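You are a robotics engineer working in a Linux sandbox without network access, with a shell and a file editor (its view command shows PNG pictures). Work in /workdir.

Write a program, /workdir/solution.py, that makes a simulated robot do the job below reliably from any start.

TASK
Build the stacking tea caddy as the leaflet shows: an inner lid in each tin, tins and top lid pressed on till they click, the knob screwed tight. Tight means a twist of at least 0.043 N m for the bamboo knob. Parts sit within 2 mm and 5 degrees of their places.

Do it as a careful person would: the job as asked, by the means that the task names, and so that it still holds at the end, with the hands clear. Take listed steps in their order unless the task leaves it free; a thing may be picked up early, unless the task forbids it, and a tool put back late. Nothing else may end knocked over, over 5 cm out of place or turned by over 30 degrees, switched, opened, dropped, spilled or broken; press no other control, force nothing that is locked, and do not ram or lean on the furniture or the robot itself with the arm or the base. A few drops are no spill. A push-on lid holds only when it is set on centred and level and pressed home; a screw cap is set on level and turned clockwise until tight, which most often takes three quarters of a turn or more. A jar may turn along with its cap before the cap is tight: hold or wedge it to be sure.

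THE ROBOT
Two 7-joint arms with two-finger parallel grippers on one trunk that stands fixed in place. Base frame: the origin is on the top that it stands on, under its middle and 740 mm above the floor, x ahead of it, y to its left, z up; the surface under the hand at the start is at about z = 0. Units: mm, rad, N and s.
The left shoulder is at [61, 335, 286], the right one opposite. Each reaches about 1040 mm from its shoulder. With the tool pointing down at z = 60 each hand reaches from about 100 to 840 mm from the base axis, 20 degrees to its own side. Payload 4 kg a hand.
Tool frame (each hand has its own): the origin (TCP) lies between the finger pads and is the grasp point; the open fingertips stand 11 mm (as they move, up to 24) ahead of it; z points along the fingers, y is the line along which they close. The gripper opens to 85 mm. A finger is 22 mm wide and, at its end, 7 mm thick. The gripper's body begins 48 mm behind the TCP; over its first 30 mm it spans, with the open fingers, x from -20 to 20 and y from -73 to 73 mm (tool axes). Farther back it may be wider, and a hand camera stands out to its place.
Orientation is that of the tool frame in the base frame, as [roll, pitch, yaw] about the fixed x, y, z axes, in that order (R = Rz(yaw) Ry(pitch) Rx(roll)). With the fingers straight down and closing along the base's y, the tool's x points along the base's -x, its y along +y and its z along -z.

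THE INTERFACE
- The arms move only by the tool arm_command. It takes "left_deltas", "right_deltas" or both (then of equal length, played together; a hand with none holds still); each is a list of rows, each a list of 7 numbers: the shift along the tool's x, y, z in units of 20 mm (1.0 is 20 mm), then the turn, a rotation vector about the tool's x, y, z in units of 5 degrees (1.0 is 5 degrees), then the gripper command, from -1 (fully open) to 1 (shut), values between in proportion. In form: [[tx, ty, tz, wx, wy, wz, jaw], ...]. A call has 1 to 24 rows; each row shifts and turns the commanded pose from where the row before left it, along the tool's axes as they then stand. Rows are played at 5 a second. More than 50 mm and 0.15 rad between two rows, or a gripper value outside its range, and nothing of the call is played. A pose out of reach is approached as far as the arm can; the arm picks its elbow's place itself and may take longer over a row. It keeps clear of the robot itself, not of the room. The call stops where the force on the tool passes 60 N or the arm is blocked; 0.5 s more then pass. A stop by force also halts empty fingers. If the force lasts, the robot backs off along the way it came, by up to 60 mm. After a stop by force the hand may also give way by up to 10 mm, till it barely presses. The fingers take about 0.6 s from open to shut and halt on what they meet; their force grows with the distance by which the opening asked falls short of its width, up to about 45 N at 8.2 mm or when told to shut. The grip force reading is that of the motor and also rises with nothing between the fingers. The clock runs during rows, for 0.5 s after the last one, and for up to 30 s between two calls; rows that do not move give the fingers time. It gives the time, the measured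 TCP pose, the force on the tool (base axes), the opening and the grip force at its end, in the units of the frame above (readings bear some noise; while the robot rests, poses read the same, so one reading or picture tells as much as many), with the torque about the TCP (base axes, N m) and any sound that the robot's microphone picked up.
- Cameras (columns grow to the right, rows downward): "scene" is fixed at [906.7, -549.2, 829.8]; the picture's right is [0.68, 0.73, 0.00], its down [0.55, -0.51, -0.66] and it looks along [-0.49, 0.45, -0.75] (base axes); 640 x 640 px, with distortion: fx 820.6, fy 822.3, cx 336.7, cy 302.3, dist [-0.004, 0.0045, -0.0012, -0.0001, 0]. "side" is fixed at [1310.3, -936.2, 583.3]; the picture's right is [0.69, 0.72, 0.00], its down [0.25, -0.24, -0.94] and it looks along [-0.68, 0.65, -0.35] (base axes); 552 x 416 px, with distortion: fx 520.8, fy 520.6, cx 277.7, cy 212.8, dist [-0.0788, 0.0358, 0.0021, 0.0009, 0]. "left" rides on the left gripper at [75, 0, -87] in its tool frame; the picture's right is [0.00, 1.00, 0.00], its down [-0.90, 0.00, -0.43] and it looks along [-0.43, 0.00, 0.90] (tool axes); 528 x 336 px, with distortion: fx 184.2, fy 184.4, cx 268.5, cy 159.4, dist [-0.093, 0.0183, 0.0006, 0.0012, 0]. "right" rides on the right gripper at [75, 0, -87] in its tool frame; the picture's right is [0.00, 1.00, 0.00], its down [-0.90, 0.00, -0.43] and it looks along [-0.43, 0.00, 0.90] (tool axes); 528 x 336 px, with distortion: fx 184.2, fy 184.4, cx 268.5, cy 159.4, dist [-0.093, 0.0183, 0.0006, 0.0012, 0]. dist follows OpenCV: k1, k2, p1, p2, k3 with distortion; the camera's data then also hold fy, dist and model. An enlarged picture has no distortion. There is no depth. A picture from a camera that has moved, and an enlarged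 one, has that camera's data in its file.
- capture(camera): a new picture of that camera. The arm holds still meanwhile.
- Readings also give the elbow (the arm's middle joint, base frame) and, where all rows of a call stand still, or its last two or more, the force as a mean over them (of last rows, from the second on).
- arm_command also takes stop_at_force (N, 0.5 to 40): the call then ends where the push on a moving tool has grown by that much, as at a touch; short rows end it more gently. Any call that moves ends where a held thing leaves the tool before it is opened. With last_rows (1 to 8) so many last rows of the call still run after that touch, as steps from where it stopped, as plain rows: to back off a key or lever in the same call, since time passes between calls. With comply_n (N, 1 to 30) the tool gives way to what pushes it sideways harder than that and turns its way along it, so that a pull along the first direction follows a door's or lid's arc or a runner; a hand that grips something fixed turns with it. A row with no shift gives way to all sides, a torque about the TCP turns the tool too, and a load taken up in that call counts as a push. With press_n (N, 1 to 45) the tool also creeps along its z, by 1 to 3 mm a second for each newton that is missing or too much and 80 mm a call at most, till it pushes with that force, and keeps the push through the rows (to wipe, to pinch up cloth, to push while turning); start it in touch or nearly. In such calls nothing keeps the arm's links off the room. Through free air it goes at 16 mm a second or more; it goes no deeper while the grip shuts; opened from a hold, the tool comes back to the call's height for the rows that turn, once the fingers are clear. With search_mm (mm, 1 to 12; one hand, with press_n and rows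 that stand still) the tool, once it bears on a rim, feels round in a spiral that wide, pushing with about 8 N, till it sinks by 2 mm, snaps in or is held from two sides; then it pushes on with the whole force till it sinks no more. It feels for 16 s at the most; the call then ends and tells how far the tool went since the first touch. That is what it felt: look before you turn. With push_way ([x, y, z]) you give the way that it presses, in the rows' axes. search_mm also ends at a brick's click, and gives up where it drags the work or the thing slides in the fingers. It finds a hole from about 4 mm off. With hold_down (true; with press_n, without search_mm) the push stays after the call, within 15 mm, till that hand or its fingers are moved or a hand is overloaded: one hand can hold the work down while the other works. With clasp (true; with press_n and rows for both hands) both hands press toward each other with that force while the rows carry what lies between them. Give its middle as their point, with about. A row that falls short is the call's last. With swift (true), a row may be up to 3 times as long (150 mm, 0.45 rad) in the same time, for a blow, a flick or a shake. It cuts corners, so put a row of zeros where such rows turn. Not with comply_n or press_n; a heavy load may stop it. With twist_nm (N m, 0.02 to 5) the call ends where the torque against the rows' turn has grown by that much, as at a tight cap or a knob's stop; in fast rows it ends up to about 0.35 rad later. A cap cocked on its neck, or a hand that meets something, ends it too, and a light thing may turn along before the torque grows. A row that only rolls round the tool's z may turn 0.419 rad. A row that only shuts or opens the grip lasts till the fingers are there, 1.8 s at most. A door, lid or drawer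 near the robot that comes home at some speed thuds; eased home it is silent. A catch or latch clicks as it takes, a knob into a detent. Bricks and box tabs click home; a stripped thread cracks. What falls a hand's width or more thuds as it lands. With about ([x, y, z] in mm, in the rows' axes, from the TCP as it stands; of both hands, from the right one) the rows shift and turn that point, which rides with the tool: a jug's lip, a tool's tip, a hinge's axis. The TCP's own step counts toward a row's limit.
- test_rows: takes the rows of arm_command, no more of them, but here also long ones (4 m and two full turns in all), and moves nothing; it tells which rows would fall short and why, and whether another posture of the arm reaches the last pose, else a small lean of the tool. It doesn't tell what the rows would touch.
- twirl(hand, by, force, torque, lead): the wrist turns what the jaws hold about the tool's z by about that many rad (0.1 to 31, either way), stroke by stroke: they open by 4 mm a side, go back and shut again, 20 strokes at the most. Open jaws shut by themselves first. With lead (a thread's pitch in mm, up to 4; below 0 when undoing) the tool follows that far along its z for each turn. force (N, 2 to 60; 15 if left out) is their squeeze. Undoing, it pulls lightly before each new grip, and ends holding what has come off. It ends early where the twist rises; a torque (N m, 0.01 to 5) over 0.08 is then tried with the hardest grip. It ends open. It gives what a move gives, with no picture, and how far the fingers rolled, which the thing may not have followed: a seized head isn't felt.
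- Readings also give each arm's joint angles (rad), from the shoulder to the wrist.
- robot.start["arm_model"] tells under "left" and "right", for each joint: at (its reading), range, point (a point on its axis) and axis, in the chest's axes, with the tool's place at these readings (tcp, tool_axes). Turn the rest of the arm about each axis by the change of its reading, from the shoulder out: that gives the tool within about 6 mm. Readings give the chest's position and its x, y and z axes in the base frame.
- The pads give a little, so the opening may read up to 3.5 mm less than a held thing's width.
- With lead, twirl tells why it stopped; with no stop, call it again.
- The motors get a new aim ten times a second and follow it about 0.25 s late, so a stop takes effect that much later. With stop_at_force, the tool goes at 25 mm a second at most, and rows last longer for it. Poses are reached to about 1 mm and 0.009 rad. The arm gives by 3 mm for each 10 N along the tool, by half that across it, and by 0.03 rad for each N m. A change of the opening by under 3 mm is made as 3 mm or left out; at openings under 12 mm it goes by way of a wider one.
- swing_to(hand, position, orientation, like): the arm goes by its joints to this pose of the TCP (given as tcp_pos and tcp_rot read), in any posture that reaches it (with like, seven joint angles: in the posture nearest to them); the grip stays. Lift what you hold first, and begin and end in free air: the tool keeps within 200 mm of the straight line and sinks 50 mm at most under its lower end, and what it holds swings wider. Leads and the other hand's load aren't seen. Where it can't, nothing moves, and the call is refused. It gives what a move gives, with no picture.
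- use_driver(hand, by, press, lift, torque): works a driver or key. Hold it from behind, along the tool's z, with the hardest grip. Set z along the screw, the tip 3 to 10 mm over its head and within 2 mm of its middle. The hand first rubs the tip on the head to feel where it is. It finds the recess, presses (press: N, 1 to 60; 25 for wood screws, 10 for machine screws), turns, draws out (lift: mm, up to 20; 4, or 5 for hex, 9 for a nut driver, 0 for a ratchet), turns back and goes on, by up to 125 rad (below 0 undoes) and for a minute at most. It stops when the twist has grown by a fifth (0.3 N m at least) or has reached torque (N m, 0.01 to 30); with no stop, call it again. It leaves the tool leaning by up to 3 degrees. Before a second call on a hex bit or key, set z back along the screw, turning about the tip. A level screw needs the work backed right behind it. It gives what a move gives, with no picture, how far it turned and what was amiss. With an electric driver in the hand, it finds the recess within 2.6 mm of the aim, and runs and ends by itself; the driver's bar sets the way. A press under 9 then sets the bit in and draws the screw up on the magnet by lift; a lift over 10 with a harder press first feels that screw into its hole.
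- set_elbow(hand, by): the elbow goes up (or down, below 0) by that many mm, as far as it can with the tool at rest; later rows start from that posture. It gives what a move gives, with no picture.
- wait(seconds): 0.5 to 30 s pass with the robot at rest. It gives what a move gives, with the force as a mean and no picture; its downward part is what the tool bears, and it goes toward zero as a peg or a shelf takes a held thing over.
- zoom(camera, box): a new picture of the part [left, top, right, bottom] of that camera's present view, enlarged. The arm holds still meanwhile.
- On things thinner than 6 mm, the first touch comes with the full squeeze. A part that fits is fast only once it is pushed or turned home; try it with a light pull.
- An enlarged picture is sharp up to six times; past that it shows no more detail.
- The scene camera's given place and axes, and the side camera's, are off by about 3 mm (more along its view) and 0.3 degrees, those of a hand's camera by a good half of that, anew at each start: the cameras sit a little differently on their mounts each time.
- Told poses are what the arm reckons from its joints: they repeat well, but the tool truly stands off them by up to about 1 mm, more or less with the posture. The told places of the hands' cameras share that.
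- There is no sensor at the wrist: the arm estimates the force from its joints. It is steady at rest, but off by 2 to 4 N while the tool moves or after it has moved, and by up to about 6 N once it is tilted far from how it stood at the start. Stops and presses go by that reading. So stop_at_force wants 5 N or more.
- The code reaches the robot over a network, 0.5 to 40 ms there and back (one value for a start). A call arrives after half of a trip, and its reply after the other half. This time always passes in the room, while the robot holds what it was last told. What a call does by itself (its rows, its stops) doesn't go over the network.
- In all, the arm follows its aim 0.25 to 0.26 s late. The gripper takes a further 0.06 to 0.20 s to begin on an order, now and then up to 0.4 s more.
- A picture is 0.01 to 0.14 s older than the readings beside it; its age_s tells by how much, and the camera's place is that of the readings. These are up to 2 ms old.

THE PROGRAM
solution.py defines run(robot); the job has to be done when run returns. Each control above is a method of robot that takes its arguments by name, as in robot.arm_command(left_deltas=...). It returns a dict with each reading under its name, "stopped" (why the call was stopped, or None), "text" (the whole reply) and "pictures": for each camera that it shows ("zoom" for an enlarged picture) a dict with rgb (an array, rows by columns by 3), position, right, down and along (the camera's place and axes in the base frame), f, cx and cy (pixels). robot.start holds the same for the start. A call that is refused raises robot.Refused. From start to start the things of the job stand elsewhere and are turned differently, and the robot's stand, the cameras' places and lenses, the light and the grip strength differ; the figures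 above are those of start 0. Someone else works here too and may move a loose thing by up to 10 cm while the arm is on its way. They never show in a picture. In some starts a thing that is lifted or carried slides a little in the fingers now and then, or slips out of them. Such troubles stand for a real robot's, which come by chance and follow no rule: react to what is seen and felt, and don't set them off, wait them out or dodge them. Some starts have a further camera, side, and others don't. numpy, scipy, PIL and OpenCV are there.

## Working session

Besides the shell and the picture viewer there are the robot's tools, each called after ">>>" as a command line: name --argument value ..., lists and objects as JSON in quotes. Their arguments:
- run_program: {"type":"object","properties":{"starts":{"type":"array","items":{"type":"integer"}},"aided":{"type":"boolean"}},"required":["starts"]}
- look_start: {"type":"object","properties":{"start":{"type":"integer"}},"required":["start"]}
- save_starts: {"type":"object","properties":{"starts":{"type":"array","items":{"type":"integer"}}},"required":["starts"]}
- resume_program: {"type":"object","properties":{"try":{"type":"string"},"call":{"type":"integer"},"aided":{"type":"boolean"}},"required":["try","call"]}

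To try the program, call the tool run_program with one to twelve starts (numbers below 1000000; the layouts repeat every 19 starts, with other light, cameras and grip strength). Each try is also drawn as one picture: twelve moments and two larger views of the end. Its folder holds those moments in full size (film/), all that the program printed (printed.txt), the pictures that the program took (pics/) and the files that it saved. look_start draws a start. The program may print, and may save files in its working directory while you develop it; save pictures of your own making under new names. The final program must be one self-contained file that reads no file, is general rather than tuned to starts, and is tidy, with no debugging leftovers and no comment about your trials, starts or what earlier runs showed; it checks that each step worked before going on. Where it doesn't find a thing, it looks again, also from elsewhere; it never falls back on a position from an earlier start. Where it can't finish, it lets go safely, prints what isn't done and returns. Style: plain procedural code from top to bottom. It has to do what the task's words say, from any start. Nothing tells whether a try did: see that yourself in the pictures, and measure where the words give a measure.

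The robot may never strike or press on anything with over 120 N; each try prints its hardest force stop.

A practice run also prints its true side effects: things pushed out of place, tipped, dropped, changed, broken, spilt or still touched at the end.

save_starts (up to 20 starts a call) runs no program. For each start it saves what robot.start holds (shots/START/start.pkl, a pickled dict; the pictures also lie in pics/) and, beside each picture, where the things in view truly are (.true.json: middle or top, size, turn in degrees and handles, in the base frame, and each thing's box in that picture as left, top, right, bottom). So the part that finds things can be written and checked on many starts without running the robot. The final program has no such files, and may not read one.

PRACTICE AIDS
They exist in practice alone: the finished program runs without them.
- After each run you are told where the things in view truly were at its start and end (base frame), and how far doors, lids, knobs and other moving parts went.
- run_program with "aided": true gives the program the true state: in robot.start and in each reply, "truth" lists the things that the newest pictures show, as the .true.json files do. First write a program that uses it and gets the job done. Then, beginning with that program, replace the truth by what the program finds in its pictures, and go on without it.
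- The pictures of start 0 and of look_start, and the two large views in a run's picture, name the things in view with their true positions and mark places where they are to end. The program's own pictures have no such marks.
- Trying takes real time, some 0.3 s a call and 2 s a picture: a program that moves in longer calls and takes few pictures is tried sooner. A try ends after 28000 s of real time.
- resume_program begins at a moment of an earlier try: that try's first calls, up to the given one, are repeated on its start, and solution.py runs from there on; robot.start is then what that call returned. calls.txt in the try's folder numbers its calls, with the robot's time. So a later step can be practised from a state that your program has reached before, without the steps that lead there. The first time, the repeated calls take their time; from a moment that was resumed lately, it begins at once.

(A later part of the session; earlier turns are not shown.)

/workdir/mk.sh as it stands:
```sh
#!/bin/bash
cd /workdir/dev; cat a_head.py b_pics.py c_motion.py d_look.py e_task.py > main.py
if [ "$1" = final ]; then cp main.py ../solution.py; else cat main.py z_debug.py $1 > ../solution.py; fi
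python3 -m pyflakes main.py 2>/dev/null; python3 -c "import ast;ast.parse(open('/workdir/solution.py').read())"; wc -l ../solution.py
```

```bash
cd /workdir && ./mk.sh && wc -l solution.py dev/*_*.py && cat dev/a_head.py dev/b_pics.py
```

```text
1150 ../solution.py
  1150 solution.py
    78 dev/a_head.py
   190 dev/b_pics.py
   219 dev/c_motion.py
   166 dev/d_look.py
   399 dev/e_task.py
    98 dev/z_debug.py
  2300 total
"""Builds the stacking tea caddy: three tins with inner lids, the top lid and the screwed-on knob.

Lengths are in mm, angles in rad. A hand's pose is (position, heading, tilt): the heading is the side that its
camera stands out to, and a tilt above 0 points the fingers that way. A part's pose is the middle of its
underside (origin) and its axes.
"""
from collections import namedtuple
from contextlib import suppress

import cv2
import numpy as np
from scipy.spatial.transform import Rotation

# Turned shapes as (radius, height): the section, the rings that show as edges, and the upright walls.
SHAPES = {
    'foot': dict(section=[(0, 6), (50, 6), (50, 14.5), (42, 14.5), (42, 19.4), (39, 22.2), (26, 22.2), (26, 30.3),
                          (25, 31.2), (0, 31.2)],
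                 rings=[(42, 19.4), (39, 22.2), (26, 22.2), (26, 30.3), (25, 31.2)],
                 walls=[]),
    'tin': dict(section=[(0, 0), (28.4, 0), (28.4, 47.6), (25.8, 48), (25.8, 57), (24.6, 57), (24.6, 21), (0, 21)],
                rings=[(28.5, 0), (28.5, 2.5), (28.1, 47.8), (26, 48), (25.8, 57), (24.6, 57)],
                walls=[(28.4, 0, 48), (25.8, 48, 57)]),
    'inner': dict(section=[(0, 0), (24.4, 0), (24.4, 6), (25.6, 6), (25.6, 7.2), (23, 7.2), (23, 1.2), (6.5, 1.2),
                           (6.5, 15.4), (5.4, 16.4), (0, 16.4)],
                  rings=[(25.7, 7), (23, 7.2), (23, 1.2), (6.5, 1.5), (6.5, 15.4)],
                  walls=[(6.5, 1.2, 15.4)]),
    'top': dict(section=[(0, 0), (28.6, 0), (28.6, 21), (26.6, 23), (3, 23), (3, 32), (2, 33), (0, 33)],
                rings=[(28.6, 0), (28.6, 2.5), (28.6, 21), (26.6, 23), (3, 23.2), (3, 32), (2, 33)],
                walls=[(28.6, 0, 21), (3, 23, 32)]),
    'knob': dict(section=[(0, 0), (9, 0), (9, 7.5), (14, 11), (14, 22), (11, 25), (0, 25)],
                 rings=[(9, 0), (14, 11), (14, 22), (11, 25)],
                 walls=[(9, 0, 7.5), (14, 11, 22)]),
}

# ring: a (radius, height) that has the colour; patch: least and largest area of that colour in view.
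Part = namedtuple('Part', 'shape radius height colour ring patch')
PARTS = {
    'foot': Part('foot', 62, 31, 'bamboo', (33, 22.2), (1500, 9000)),
    'green tin': Part('tin', 28.5, 57, 'green', (28.4, 25), (200, 5000)),
    'red tin': Part('tin', 28.5, 57, 'red', (28.4, 25), (200, 5000)),
    'blue tin': Part('tin', 28.5, 57, 'blue', (28.4, 25), (200, 5000)),
    'top lid': Part('top', 28.5, 33, 'dark', (28.6, 14), (300, 5000)),
    'knob': Part('knob', 14, 25, 'bamboo', (12.5, 23.5), (200, 1300)),
    'inner lid': Part('inner', 26, 16.4, 'dark', (6.5, 10), (50, 900)),
}

# level: the height on the part at which the pads take it; depth: how far ahead of the TCP that point lies;
# floor: the lowest that a fingertip may go; proud: how far above its place the part rests until it is pressed or
# screwed home; press: the opening and the height at which the fingertips press it home.
Grip = namedtuple('Grip', 'width opening level depth floor proud press')
GRIPS = {
    'tin': Grip(57, 73, 36, 6, 3, 2, (43, 57)),
    'inner': Grip(13, 25, 11, 19, 3.5, 0, None),
    'top': Grip(57, 73, 12, 10, 2.5, 2, (36, 23)),
    'knob': Grip(28, 44, 16.5, 12, 2.5, 6.5, None),
}

# The leaflet's steps, each with the height of the part's underside in the finished caddy.
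STEPS = [('green tin', 22), ('inner lid', 73), ('red tin', 70), ('inner lid', 121), ('blue tin', 118),
         ('inner lid', 169), ('top lid', 166), ('knob', 189)]

SIDE = {'left': 1, 'right': -1}
OTHER = {'left': 'right', 'right': 'left'}
UP = np.array([0, 0, 1.0])
USUAL_POSTURE = np.array([-0.76, 0, 0, 1.57, 0, 1.57, 0])
GOOD_MATCH, SURE_MATCH = 0.33, 0.42
HOME = 1.6  # how far above its height a part may be felt and still count as down in its seat
TIGHT = 0.07  # N m: the 0.043 that the knob needs, and a margin for the noise of the readings

Seen = namedtuple('Seen', 'match origin axes')
job = {}
arms = {}


class Trouble(Exception):
    """A step did not go as planned."""


# ---------------------------------------------------------------- pictures

def project(view, points):
    """Pixels of points given in the base frame."""
    d = points - view['position']
    depth = np.maximum(d @ view['along'], 1.0)
    x, y = d @ view['right'] / depth, d @ view['down'] / depth
    if 'dist' in view:
        k1, k2, p1, p2, k3 = view['dist']
        r2 = x * x + y * y
        gain = 1 + r2 * (k1 + r2 * (k2 + r2 * k3))
        x, y = x * gain + 2 * p1 * x * y + p2 * (r2 + 2 * x * x), y * gain + p1 * (r2 + 2 * y * y) + 2 * p2 * x * y
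    return np.stack([view['cx'] + view['f'] * x, view['cy'] + view.get('fy', view['f']) * y], -1)


def on_plane(view, pixel, z):
    """The point at height z that a pixel looks at."""
    lens = np.array([[view['f'], 0, view['cx']], [0, view.get('fy', view['f']), view['cy']], [0, 0, 1]])
    x, y = cv2.undistortPoints(np.array([[pixel]], float), lens, view.get('dist')).ravel()
    ray = view['along'] + x * view['right'] + y * view['down']
    return view['position'] + ray * (z - view['position'][2]) / min(ray[2], -1e-6)


def sample(image, pixels):
    flat = np.float32(pixels).reshape(-1, pixels.shape[-2], 2)
    return cv2.remap(image, flat, None, cv2.INTER_LINEAR).reshape(pixels.shape[:-1] + image.shape[2:])


def circle(radius, height, angles):
    return np.c_[radius * np.cos(angles), radius * np.sin(angles), np.full(len(angles), float(height))]


def outline(shape, eye):
    """Edge points of a part that can be seen from the eye, and their tangents, all in the part's frame."""
    points, tangents = [], []
    for r, z in SHAPES[shape]['rings']:
        angles = np.linspace(0, 2 * np.pi, int(12 + 1.6 * r), endpoint=False)
        points.append(circle(r, z, angles))
        tangents.append(circle(1, 0, angles + np.pi / 2))
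    for r, low, high in SHAPES[shape]['walls']:
        if np.hypot(*eye[:2]) > r + 0.3 * abs(eye[2]):
            angles = np.arctan2(eye[1], eye[0]) + np.array([-1, 1]) * np.arccos(r / np.hypot(*eye[:2]))
            for z in np.arange(low + 1, high, 3.0):
                points.append(circle(r, z, angles))
                tangents.append([UP, UP])
    points, tangents = np.vstack(points), np.vstack(tangents)
    solid = np.zeros((600, 600), np.uint8)
    cv2.fillPoly(solid, [np.int32(np.array(SHAPES[shape]['section']) * 8 + [0, 8])], 1)
    solid = cv2.erode(solid, np.ones((5, 5), np.uint8))
    rays = (eye - points) / np.linalg.norm(eye - points, axis=1, keepdims=True)
    steps = points[:, None] + rays[:, None] * np.arange(0.5, 80, 0.5)[:, None]
    cells = np.clip([steps[..., 2] * 8 + 8, np.hypot(steps[..., 0], steps[..., 1]) * 8], 0, 599).astype(int)
    visible = ~solid[cells[0], cells[1]].any(1)
    return points[visible], tangents[visible]


def edge_field(view, blur):
    """Each pixel's edge as a vector: its length the strength (0 to 1), its angle twice the edge's."""
    blur = round(blur * 4) / 4
    if blur not in view['edges']:
        image = cv2.GaussianBlur(np.sqrt(view['rgb'].astype(np.float32) + 4), (0, 0), blur)
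        gx, gy = (cv2.Sobel(image, -1, *way, scale=blur / 8) for way in ((1, 0), (0, 1)))
        field = np.dstack([(gy * gy - gx * gx).mean(2), -2 * (gx * gy).mean(2)])
        size = np.sqrt(np.linalg.norm(field, axis=2, keepdims=True)) + 1e-6
        view['edges'][blur] = field / size / (size + 0.25)
    return view['edges'][blur]


def freedom(shifts, turns=()):
    """Rows for fit: each the largest shift, or the largest turn as a rotation vector, to try either way."""
    return np.array([[*shift, 0, 0, 0] for shift in shifts] + [[0, 0, 0, *turn] for turn in turns], float)


def fit(view, shape, origin, axes, moves, hidden=None):
    """Lay a part's outline on the picture's edges: a search over the moves, then least squares."""
    points, tangents = outline(shape, (view['position'] - origin) @ axes)
    if hidden:
        visible = ~hidden(origin + points @ axes.T)
        points, tangents = points[visible], tangents[visible]
    count = len(moves)

    def posed(amounts):
        change = np.atleast_2d(amounts) @ moves
        turned = Rotation.from_rotvec(change[:, 3:]).as_matrix() @ axes
        return origin + change[:, :3] + (axes - turned)[:, :, 2] * points[:, 2].mean(), turned

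    def drawn(amounts):
        origins, turned = posed(amounts)
        world = origins[:, None] + points @ turned.transpose(0, 2, 1)
        pixels = project(view, world)
        way = project(view, world + 0.1 * tangents @ turned.transpose(0, 2, 1)) - pixels
        return pixels, np.arctan2(way[..., 1], way[..., 0])

    def strength(blur, pixels, angles):
        edges = sample(edge_field(view, blur), pixels)
        return edges[..., 0] * np.cos(2 * angles) + edges[..., 1] * np.sin(2 * angles)

    scale = view['f'] / np.linalg.norm(origin - view['position'])
    travel = np.linalg.norm(drawn(np.eye(count))[0] - drawn(np.zeros(count))[0], axis=2).mean(1)
    coarse, fine = max(0.8, 0.8 * scale), max(0.7, 0.25 * scale)
    while np.prod(2 * (travel // coarse) + 1) > 4000:
        coarse *= 1.1
    grid = np.stack(np.meshgrid(*[np.arange(-n, n + 1) / max(n, 1) for n in travel // coarse]), -1).reshape(-1, count)
    results = []
    for amounts in grid[np.argsort(-strength(coarse, *drawn(grid)).mean(1))[:4]]:
        for window in np.repeat([coarse, 0.5 * coarse + 0.5 * fine, fine], 4) + 0.3:
            pixels, angles = drawn(amounts + np.vstack([np.zeros(count), 0.01 * np.eye(count)]))
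            normals = np.c_[-np.sin(angles[0]), np.cos(angles[0])]
            offsets = np.linspace(-2.5, 2.5, 21)[:, None] * window
            across = np.maximum(strength(fine, pixels[0] + offsets[..., None] * normals, angles[0]), 0)
            across *= np.exp(-0.25 * (offsets / window) ** 2)
            slopes = ((pixels[1:] - pixels[0]) * normals).sum(2) / 0.01
            weighted = slopes * across.max(0)
            amounts = amounts + np.linalg.solve(weighted @ slopes.T + 2 * np.eye(count),
                                                weighted @ offsets[across.argmax(0), 0] - 2 * amounts)
        origins, turned = posed(amounts)
        results.append(Seen(strength(fine, *drawn(amounts)).mean(), origins[0], turned[0]))
    return max(results, key=lambda seen: seen.match)


def table_colour(view):
    """The middle colour of the picture where it shows the table, against which other colours are judged."""
    spots = np.stack(np.meshgrid(np.arange(80, 900, 10.0), np.arange(-250, 250, 10.0), [0.0]), -1).reshape(-1, 3)
    pixels = project(view, spots)
    inside = ((pixels > 0) & (pixels < np.array(view['rgb'].shape[1::-1]) - 1)).all(1)
    inside &= (spots - view['position']) @ view['along'] > 0.5 * np.linalg.norm(spots - view['position'], axis=1)
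    return np.median(sample(view['rgb'], pixels[inside]) if inside.sum() > 20 else view['rgb'].reshape(-1, 3), 0) + 1


def colour_mask(view, colour):
    """Where the picture has that colour. The tins' glossy walls look paler when seen steeply from above."""
    smooth = cv2.GaussianBlur(view['rgb'].astype(np.float32), (0, 0), 0.6)
    r, g, b = (smooth / view['grey'] + 0.03).transpose(2, 0, 1)
    pale = 0.45 if view['steep'] else 1
    if colour == 'green':
        return (g > 1.35 ** pale * r) & (g > 1.2 ** pale * b)
    if colour == 'red':
        return (r > 1.65 ** pale * g) & (r > 1.65 ** pale * b)
    if colour == 'blue':
        return (b > 1.6 ** pale * r) & (b > 1.35 ** pale * g)
    if colour == 'bamboo':
        return (r > 1.3 * b) & (g > 1.13 * b) & (r > 1.06 * g) & (r < 1.55 * g) & (r > 0.45)
    if colour == 'dark':
        return np.maximum(np.maximum(r, g), b) < 0.62
    return (g > 0.5) & (g < 1.3) & (abs(r - b) < 0.2 * g)


def colour_share(view, colour, points):
    return sample(np.float32(colour_mask(view, colour)), project(view, points)).mean()


def patches(view, name):
    """Places on the table where the picture has a patch of the part's colour and size."""
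    part = PARTS[name]
    _, _, stats, centres = cv2.connectedComponentsWithStats(np.uint8(colour_mask(view, part.colour)))
    places = []
    for area, centre in zip(stats[1:, cv2.CC_STAT_AREA], centres[1:]):
        place = on_plane(view, centre, part.ring[1])
        ray = place - view['position']
        size = area * (ray @ view['along']) ** 3 / view['f'] ** 2 / np.linalg.norm(ray)
        if part.patch[0] < size < part.patch[1] and 0 < place[0] < 1050 and abs(place[1]) < 520:
            places.append(place * [1, 1, 0])
    return places


def middle(name, seen):
    return seen.origin + seen.axes[:, 2] * PARTS[name].height / 2


def recognise(view, name, place, span):
    """The part as it stands or lies within span of a place on the table; its match is 0 if the colours are wrong."""
    part = PARTS[name]
    slides = span * np.eye(3)[:2]
    best = fit(view, part.shape, place * [1, 1, 0], np.eye(3), freedom(slides))
    if best.match < 0.45 and part.shape in ('tin', 'knob'):
        for yaw in np.arange(0, 2 * np.pi, np.pi / 6):
            axes = Rotation.from_euler('ZY', [yaw, np.pi / 2]).as_matrix()
            origin = np.r_[place[:2], part.radius] - axes[:, 2] * part.height / 2
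            lying = fit(view, part.shape, origin, axes, freedom(slides, [0.27 * UP]))
            best = max(best, lying, key=lambda seen: seen.match)
    eye = (view['position'] - best.origin) @ best.axes
    front = np.linspace(-0.9, 0.9, 15)
    ring = best.origin + circle(*part.ring, np.arctan2(eye[1], eye[0]) + front) @ best.axes.T
    around = middle(name, best) * [1, 1, 0] + circle(part.radius * 1.3 + 9, 0, np.arange(0, 2 * np.pi, 0.15))
    wall_hidden = part.shape == 'tin' and np.hypot(*eye[:2]) < part.radius + 0.25 * eye[2]
    if (wall_hidden or colour_share(view, part.colour, ring) > 0.4) and colour_share(view, 'table', around) > 0.3:
        return best
    return best._replace(match=0)
```

```bash
cd /workdir && cat dev/c_motion.py dev/d_look.py
```

```text
# ---------------------------------------------------------------- moving

def call(control, **arguments):
    """Use one of the robot's controls, keep its readings, and count the joints that click shut or pop open."""
    try:
        reply = getattr(job['robot'], control)(**arguments)
    except job['robot'].Refused as refusal:
        raise Trouble(f'{control} was refused: {refusal}')
    if 'clock' in reply:
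        job['now'] = reply
    for line in reply['text'].splitlines():
        if line.startswith('heard'):
            job['clicks'] += line.count('snap') - line.count('pop')
    return reply


def wrap(angle):
    return (angle + np.pi) % (2 * np.pi) - np.pi


def frame(heading, tilt):
    return Rotation.from_euler('ZY', [heading, -tilt]).as_matrix() @ np.diag([1.0, -1, -1])


def tool(hand):
    """The measured position and axes of the tool."""
    now = job['now']
    return np.array(now[hand + '_tcp_pos'], float), Rotation.from_euler('xyz', now[hand + '_tcp_rot']).as_matrix()


def force(hand):
    now = job['now']
    return np.array(now.get(hand + '_mean force', now[hand + '_force']), float)


def width(hand):
    return job['now'][hand + '_gripper_width']


def fingertip(opening):
    """How far the fingertips stand ahead of the TCP."""
    return 24 - 13 * (opening / 85) ** 2.6


def shoulder(hand):
    return np.array([60, 330.0 * SIDE[hand], 286])


def outward(hand, point):
    """The heading away from the shoulder, at which the wrist is in the middle of its range."""
    return np.arctan2(point[1] - shoulder(hand)[1], point[0] - shoulder(hand)[0])


def joints(hand):
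    return np.array(job['now'][hand + '_joint angles'])


def adopt_pose(hand):
    """Take the measured pose as the commanded one. The wrist's last joint tells how far the heading is wound up."""
    position, axes = tool(hand)
    wound = outward(hand, position) - SIDE[hand] * joints(hand)[6] * (joints(hand)[5] > 0)
    heading = wound + wrap(np.arctan2(axes[0, 1], -axes[1, 1]) - wound)
    arms[hand].update(position=position, axes=axes, heading=heading, tilt=np.arctan2(axes[2, 0], -axes[2, 2]))


def reaches(hand, position, heading, tilt):
    """Whether the arm gets there with its elbow up and room to spare in its elbow and wrist."""
    fingers = frame(heading, tilt)[:, 2]
    wrist = position - 309 * fingers
    span = wrist - shoulder(hand)
    distance, bearing = np.linalg.norm(span), outward(hand, wrist)
    if not 265 < distance < 718 or abs(heading - bearing) > 2.4:
        return False
    pitch = np.arcsin(span[2] / distance) - np.arccos((314 ** 2 + distance ** 2 - 421 ** 2) / (2 * 314 * distance))
    return circle(np.cos(pitch), np.sin(pitch), [bearing])[0] @ fingers > np.cos(1.9)


def play(hand, rows, **options):
    """Play the rows. Gives 'touched', 'done', or 'cut' if the call ended as open fingers came off something."""
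    for first in range(0, len(rows), 24):
        reply = call('arm_command', **{hand + '_deltas': rows[first:first + 24]}, **options)
        if reply['stopped'] and 'as much as was asked' in reply['text']:
            return 'touched'
        if reply['stopped'] or 'out of reach' in reply['text']:
            adopt_pose(hand)
            if arms[hand]['opening'] > 0 and 'left the tool' in reply['text']:
                return 'cut'
            raise Trouble(reply['stopped'] or 'a pose was out of reach')
    return 'done'


def grip_row(hand):
    return [0, 0, 0, 0, 0, 0, 1 - 2 * arms[hand]['opening'] / 85]


def grip(hand, opening):
    arms[hand]['opening'] = opening
    play(hand, [grip_row(hand)])


def follow(hand, poses, step=35, turn=0.13, loaded=False, **options):
    """Go through the poses and come to rest; True if a touch stopped it. Unless the hand is loaded, its offset
    at rest is averaged into the commanded pose, so that later moves make up for it."""
    arm, rows = arms[hand], []
    start, start_axes = arm['position'], arm['axes']
    for position, heading, tilt in poses:
        shift, swing = position - arm['position'], np.array([heading - arm['heading'], tilt - arm['tilt']])
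        count = int(max(1, np.ceil(np.linalg.norm(shift) / step), np.ceil(np.linalg.norm(swing) / turn)))
        for left in range(count - 1, -1, -1):
            axes = frame(*([heading, tilt] - swing * left / count))
            rotation = np.degrees(Rotation.from_matrix(arm['axes'].T @ axes).as_rotvec())
            rows.append([*map(float, np.r_[shift / count @ arm['axes'] / 20, rotation / 5]), grip_row(hand)[6]])
            arm['axes'] = axes
        arm.update(position=np.array(position, float), heading=heading, tilt=tilt)
    outcome = play(hand, rows + [grip_row(hand)] * (0 if options else 2), **options)
    position, axes = tool(hand)
    if outcome == 'cut':
        return follow(hand, poses, step, turn, loaded, **options)
    if outcome == 'touched' and len(poses) > 1:
        adopt_pose(hand)
    elif outcome == 'touched':
        way = (arm['position'] - start) / np.linalg.norm(arm['position'] - start)
        arm['position'] = start + way * ((position - start) @ way)
    elif not loaded and not options:
        arm['position'] = arm['position'] + 0.6 * (position - arm['position'])
        if Rotation.from_matrix(start_axes.T @ arm['axes']).magnitude() > 0.05:
            arm['axes'] = Rotation.from_matrix([axes, arm['axes']]).mean([0.3, 0.7]).as_matrix()
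    return outcome == 'touched'


def move(hand, position, **options):
    return follow(hand, [(position, arms[hand]['heading'], arms[hand]['tilt'])], **options)


def carrying(point, goal, heading, tilt):
    """The pose of the hand that brings a point of the tool's frame to the goal."""
    return goal - frame(heading, tilt) @ point, heading, tilt


def feel(hand, position, step=3):
    """Go straight to the position unless something is touched first; True if it was."""
    return move(hand, position, step=step, stop_at_force=7)


def settle(hand, position):
    """Come down to the position in steps. The arm ignores a small correction unless it is part of a longer move."""
    for rise in (9, 4.5, 0):
        move(hand, position + rise * UP)


def gate(hand):
    """The pose high beside the caddy by which the hand comes to the work and leaves it."""
    position = np.r_[0.5 * (job['axis'][hand][:2] + [380, 150 * SIDE[hand]]), 335]
    return position, outward(hand, position), 0


def travel(hand, position, heading, tilt, hanging=25):
    """Go to a pose low over the loose parts and high over the caddy. The load hangs that far below the TCP."""
    arm = arms[hand]
    if arm['parked']:
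        park(OTHER[hand])
        arm['parked'] = False
        follow(hand, [gate(hand)])
    start = np.r_[arm['position'], arm['heading'], arm['tilt']]
    end = np.r_[position, heading, tilt]
    poses = []
    for share in np.linspace(0, 1, int(np.linalg.norm(end[:2] - start[:2]) / 30) + 2):
        pose = start + share * (end - start)
        beyond = max(0, np.linalg.norm(pose[:2] - job['axis'][hand][:2]) - 170)
        lowest = max(80, job['height'] + 18 - 1.5 * beyond) + hanging
        poses.append((np.r_[pose[:2], max(pose[2], lowest)], *pose[3:]))
    follow(hand, poses + [(position, heading, tilt)])


def park(hand):
    """Take the hand up and out to its own side, clear of the work, and bring its arm back to the usual posture."""
    arm = arms[hand]
    if arm['parked']:
        return
    if arm['position'][2] < 330 and job['axis']:
        travel(hand, *gate(hand))
    position = np.array([290, 550.0 * SIDE[hand], 390])
    heading = outward(hand, position)
    follow(hand, [(np.r_[arm['position'][:2], max(arm['position'][2], 335)], arm['heading'], arm['tilt']),
                  (position, heading, 0)])
    arm['parked'] = True
    for rise in (0, 50, 100):
        if np.abs(joints(hand) - USUAL_POSTURE).max() > 0.4:
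            with suppress(Trouble):
                call('swing_to', hand=hand, position=(position + rise * UP).tolist(), like=USUAL_POSTURE.tolist(),
                     orientation=Rotation.from_matrix(frame(heading, 0)).as_euler('xyz').tolist())
                adopt_pose(hand)
                break


def touch_top(hand, opening, level):
    """Lower the fingertips onto the caddy. Gives how far above the level they meet it."""
    arms[hand]['opening'] = opening
    touch = job['axis'][hand] + UP * (level + fingertip(opening))
    settle(hand, touch + 12 * UP)
    arms[hand]['idle force'] = force(hand)
    feel(hand, touch - 4 * UP)
    return tool(hand)[0][2] - touch[2]


def press(hand, clicks):
    """Push down, giving way sideways, until that many joints are shut or the push reaches 50 N; then lift off."""
    arm = arms[hand]
    start = arm['position']
    down = -circle(0.25, 1, [outward(hand, start)])[0]
    for _ in range(18):
        load = force(hand) - arm['idle force']
        if job['clicks'] >= clicks or load[2] > 50:
            break
        move(hand, arm['position'] + 2.4 * down + np.clip(0.3 * load, -1, 1) * [1, 1, 0], loaded=True)
    move(hand, start + 3 * UP, step=4, loaded=True)
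    move(hand, start + 25 * UP)


# ---------------------------------------------------------------- looking

def as_view(picture, camera):
    """A picture with its camera's data as arrays, and a hand camera's place put right by its calibration."""
    view = {key: np.array(value, float) if isinstance(value, list) else value for key, value in picture.items()}
    if camera in arms:
        view['position'] = view['position'] + tool(camera)[1] @ arms[camera]['mount error']
    return dict(view, edges={}, grey=job['grey'].get(camera), steep=camera in arms)


def capture(camera):
    view = as_view(call('capture', camera=camera)['pictures'][camera], camera)
    view['grey'] = job['grey'][camera] = table_colour(view)
    return view


def zoom(camera, centre, radius):
    """An enlarged picture of what lies within the radius of a point."""
    wide = dict(job['cameras'][camera])
    if camera in arms:
        position, axes = tool(camera)
        wide.update({key: axes @ wide[key] for key in ('right', 'down', 'along')})
        wide['position'] = position + axes @ wide['position']
    size = np.array(wide['rgb'].shape[1::-1])
    half = max(16, radius * wide['f'] / np.linalg.norm(centre - wide['position']))
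    pixel = np.clip(project(wide, centre), 8, size - 8)
    box = [*np.maximum(pixel - half, 0), *np.minimum(pixel + half, size)]
    return as_view(call('zoom', camera=camera, box=[int(edge) for edge in box])['pictures']['zoom'], camera)


def spot(camera, wide, name, count, near=None):
    """Add up to count more of that part to the loose parts: guessed in a wide picture, confirmed in a zoom."""
    guesses = [recognise(wide, name, place, PARTS[name].radius + 6) for place in patches(wide, name)
               if near is None or np.linalg.norm(place[:2] - near[:2]) < 160]
    for guess in sorted(guesses, key=lambda seen: -seen.match)[:count + 3]:
        centre = middle(name, guess)
        taken = any(np.linalg.norm(centre - middle(*loose)) < 32 for loose in job['loose'])
        if count and guess.match > 0.15 and not taken:
            seen = recognise(zoom(camera, centre, PARTS[name].radius * 1.3 + 22), name, centre, 8)
            if seen.match > GOOD_MATCH:
                job['loose'].append((name, seen))
                count -= 1


def known(name):
    return [seen for other, seen in job['loose'] if other == name]


def forget(seen):
    job['loose'] = [loose for loose in job['loose'] if loose[1] is not seen]


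def survey(wanted):
    """Look for the parts still to be put on until the wanted ones are known: with the fixed cameras, then with
    the hands from above."""
    lookouts = [(camera, None) for camera in job['cameras'] if camera not in arms]
    lookouts += [(hand, x) for x in (450, 250, 620) for hand in SIDE]
    for camera, x in lookouts:
        if all(len(known(name)) >= wanted.count(name) for name in wanted):
            break
        for hand in SIDE:
            park(hand)
        if x:
            arms[camera].update(parked=False, opening=85)
            follow(camera, [(np.array([x, 260.0 * SIDE[camera], 350]), SIDE[camera] * np.pi / 2, -0.3)])
        wide = capture(camera)
        for name in PARTS:
            if len(known(name)) < job['to fetch'].count(name):
                spot(camera, wide, name, job['to fetch'].count(name) - len(known(name)))


def find(name):
    survey([name])
    if not known(name):
        raise Trouble(f'the {name} is nowhere to be seen')
    return known(name)[0]


def look_at_stack(hand, name, base, turn=0):
    """Hover over the caddy and measure the part on top, which should have its underside at that height."""
    part = PARTS[name]
    origin = np.r_[job['axis'][hand][:2], base]
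    position = np.r_[origin[:2], max(job['height'], base + part.height) + 55]
    travel(hand, position, outward(hand, origin) + turn, 0)
    if arms[hand]['opening'] < 70:
        grip(hand, 73)
    centre = origin + UP * part.height * 0.7
    view = zoom(hand, centre, part.radius * 0.9 + 20)
    ray = (centre - view['position']) / np.linalg.norm(centre - view['position'])
    flat = np.eye(3)[:2]
    seen = fit(view, part.shape, origin, np.eye(3), freedom([*5 * flat, 6 * ray]))
    seen = fit(view, part.shape, seen.origin, seen.axes, freedom([*2 * flat, 3 * ray], 0.1 * flat))
    if part.shape == 'inner':
        cocked = fit(view, part.shape, origin + 2 * UP, np.eye(3), freedom([*2.5 * flat, 3 * ray], 0.35 * flat))
        if cocked.match > seen.match + 0.03:
            return cocked
    return seen


def depth_error(hand, point, axis, excess):
    """A picture tells distance least well: the shift along the camera's ray that explains an excess along an axis."""
    position, axes = tool(hand)
    ray = point - position - axes @ job['cameras'][hand]['position']
    return ray * excess / (ray @ axis)


def axis_point(name, seen):
    """The point of a part's axis near its top, which the pictures fix best."""
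    return seen.origin + seen.axes[:, 2] * PARTS[name].height * 0.75


def calibrate(hand):
    """Look at the foot from three sides: that tells where it is and how the camera sits on this hand."""
    place = job['axis'][hand]
    travel(hand, np.r_[place[:2], 170], outward(hand, place), 0)
    wide = capture(hand)
    nearby = [recognise(wide, 'foot', patch, 25) for patch in patches(wide, 'foot')]
    best = max(nearby, key=lambda seen: seen.match, default=None)
    if best is None or best.match < 0.25:
        raise Trouble('the foot is not where it was seen')
    job['axis'][hand] = best.origin
    equations, places = [], []
    for turn in (-1.5, 1.5, 0):
        seen = look_at_stack(hand, 'foot', 0, turn)
        if seen.match < GOOD_MATCH:
            raise Trouble('the foot does not show clearly')
        equations.append(np.c_[np.eye(3)[:, :2], -tool(hand)[1]])
        places.append(axis_point('foot', seen) - UP * PARTS['foot'].height * 0.75)
    solution = np.linalg.lstsq(np.vstack(equations), np.concatenate(places), rcond=None)[0]
    job['axis'][hand] = np.r_[solution[:2], 0]
    arms[hand]['mount error'] = arms[hand]['mount error'] + solution[2:]


def relative(seen, position, axes):
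    """A part's pose in the frame of a tool that stands at this position with these axes."""
    return Seen(seen.match, (seen.origin - position) @ axes, axes.T @ seen.axes)


def look_in_hand(hand, name, held):
    """Measure how the part lies in the fingers. Like held, the answer is in the tool's frame."""
    part = PARTS[name]
    position, axes = tool(hand)
    if abs(width(hand) - GRIPS[part.shape].width) > 4:
        raise Trouble(f'the {name} is not in the fingers')
    origin, turned = position + axes @ held.origin, axes @ held.axes
    view = zoom(hand, origin + turned[:, 2] * part.height * 0.6, part.radius + part.height * 0.3 + 12)

    def behind_fingers(points):
        eye = (view['position'] - position) @ axes
        rays = (points - view['position']) @ axes
        shares = np.minimum((np.array([[11], [0], [-11]]) - eye[0]) / rays[:, 0], 1)
        crossings = eye + shares[..., None] * rays
        inside = (crossings[..., 0] < 11.5) & (crossings[..., 2] < fingertip(width(hand)) + 1)
        return (inside & (abs(crossings[..., 1]) > width(hand) / 2 - 1)).any(0)

    fits = [fit(view, part.shape, origin, turned, freedom((axes * spans).T, [axes[:, 1] * pitch]), behind_fingers)
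            for spans, pitch in (([2.5, 1.5, 2.5], 0.05), ([7, 1.5, 9], 0.3))]
    seen = fits[1] if fits[1].match > fits[0].match + 0.03 else fits[0]
    if seen.match < 0.2:
        raise Trouble(f'the {name} does not show in the fingers')
    slide = (seen.origin - origin) @ axes[:, 2]
    if abs(slide) < 3.5:
        seen = seen._replace(origin=seen.origin - depth_error(hand, axis_point(name, seen), axes[:, 2], slide))
    return relative(seen, position, axes)
```

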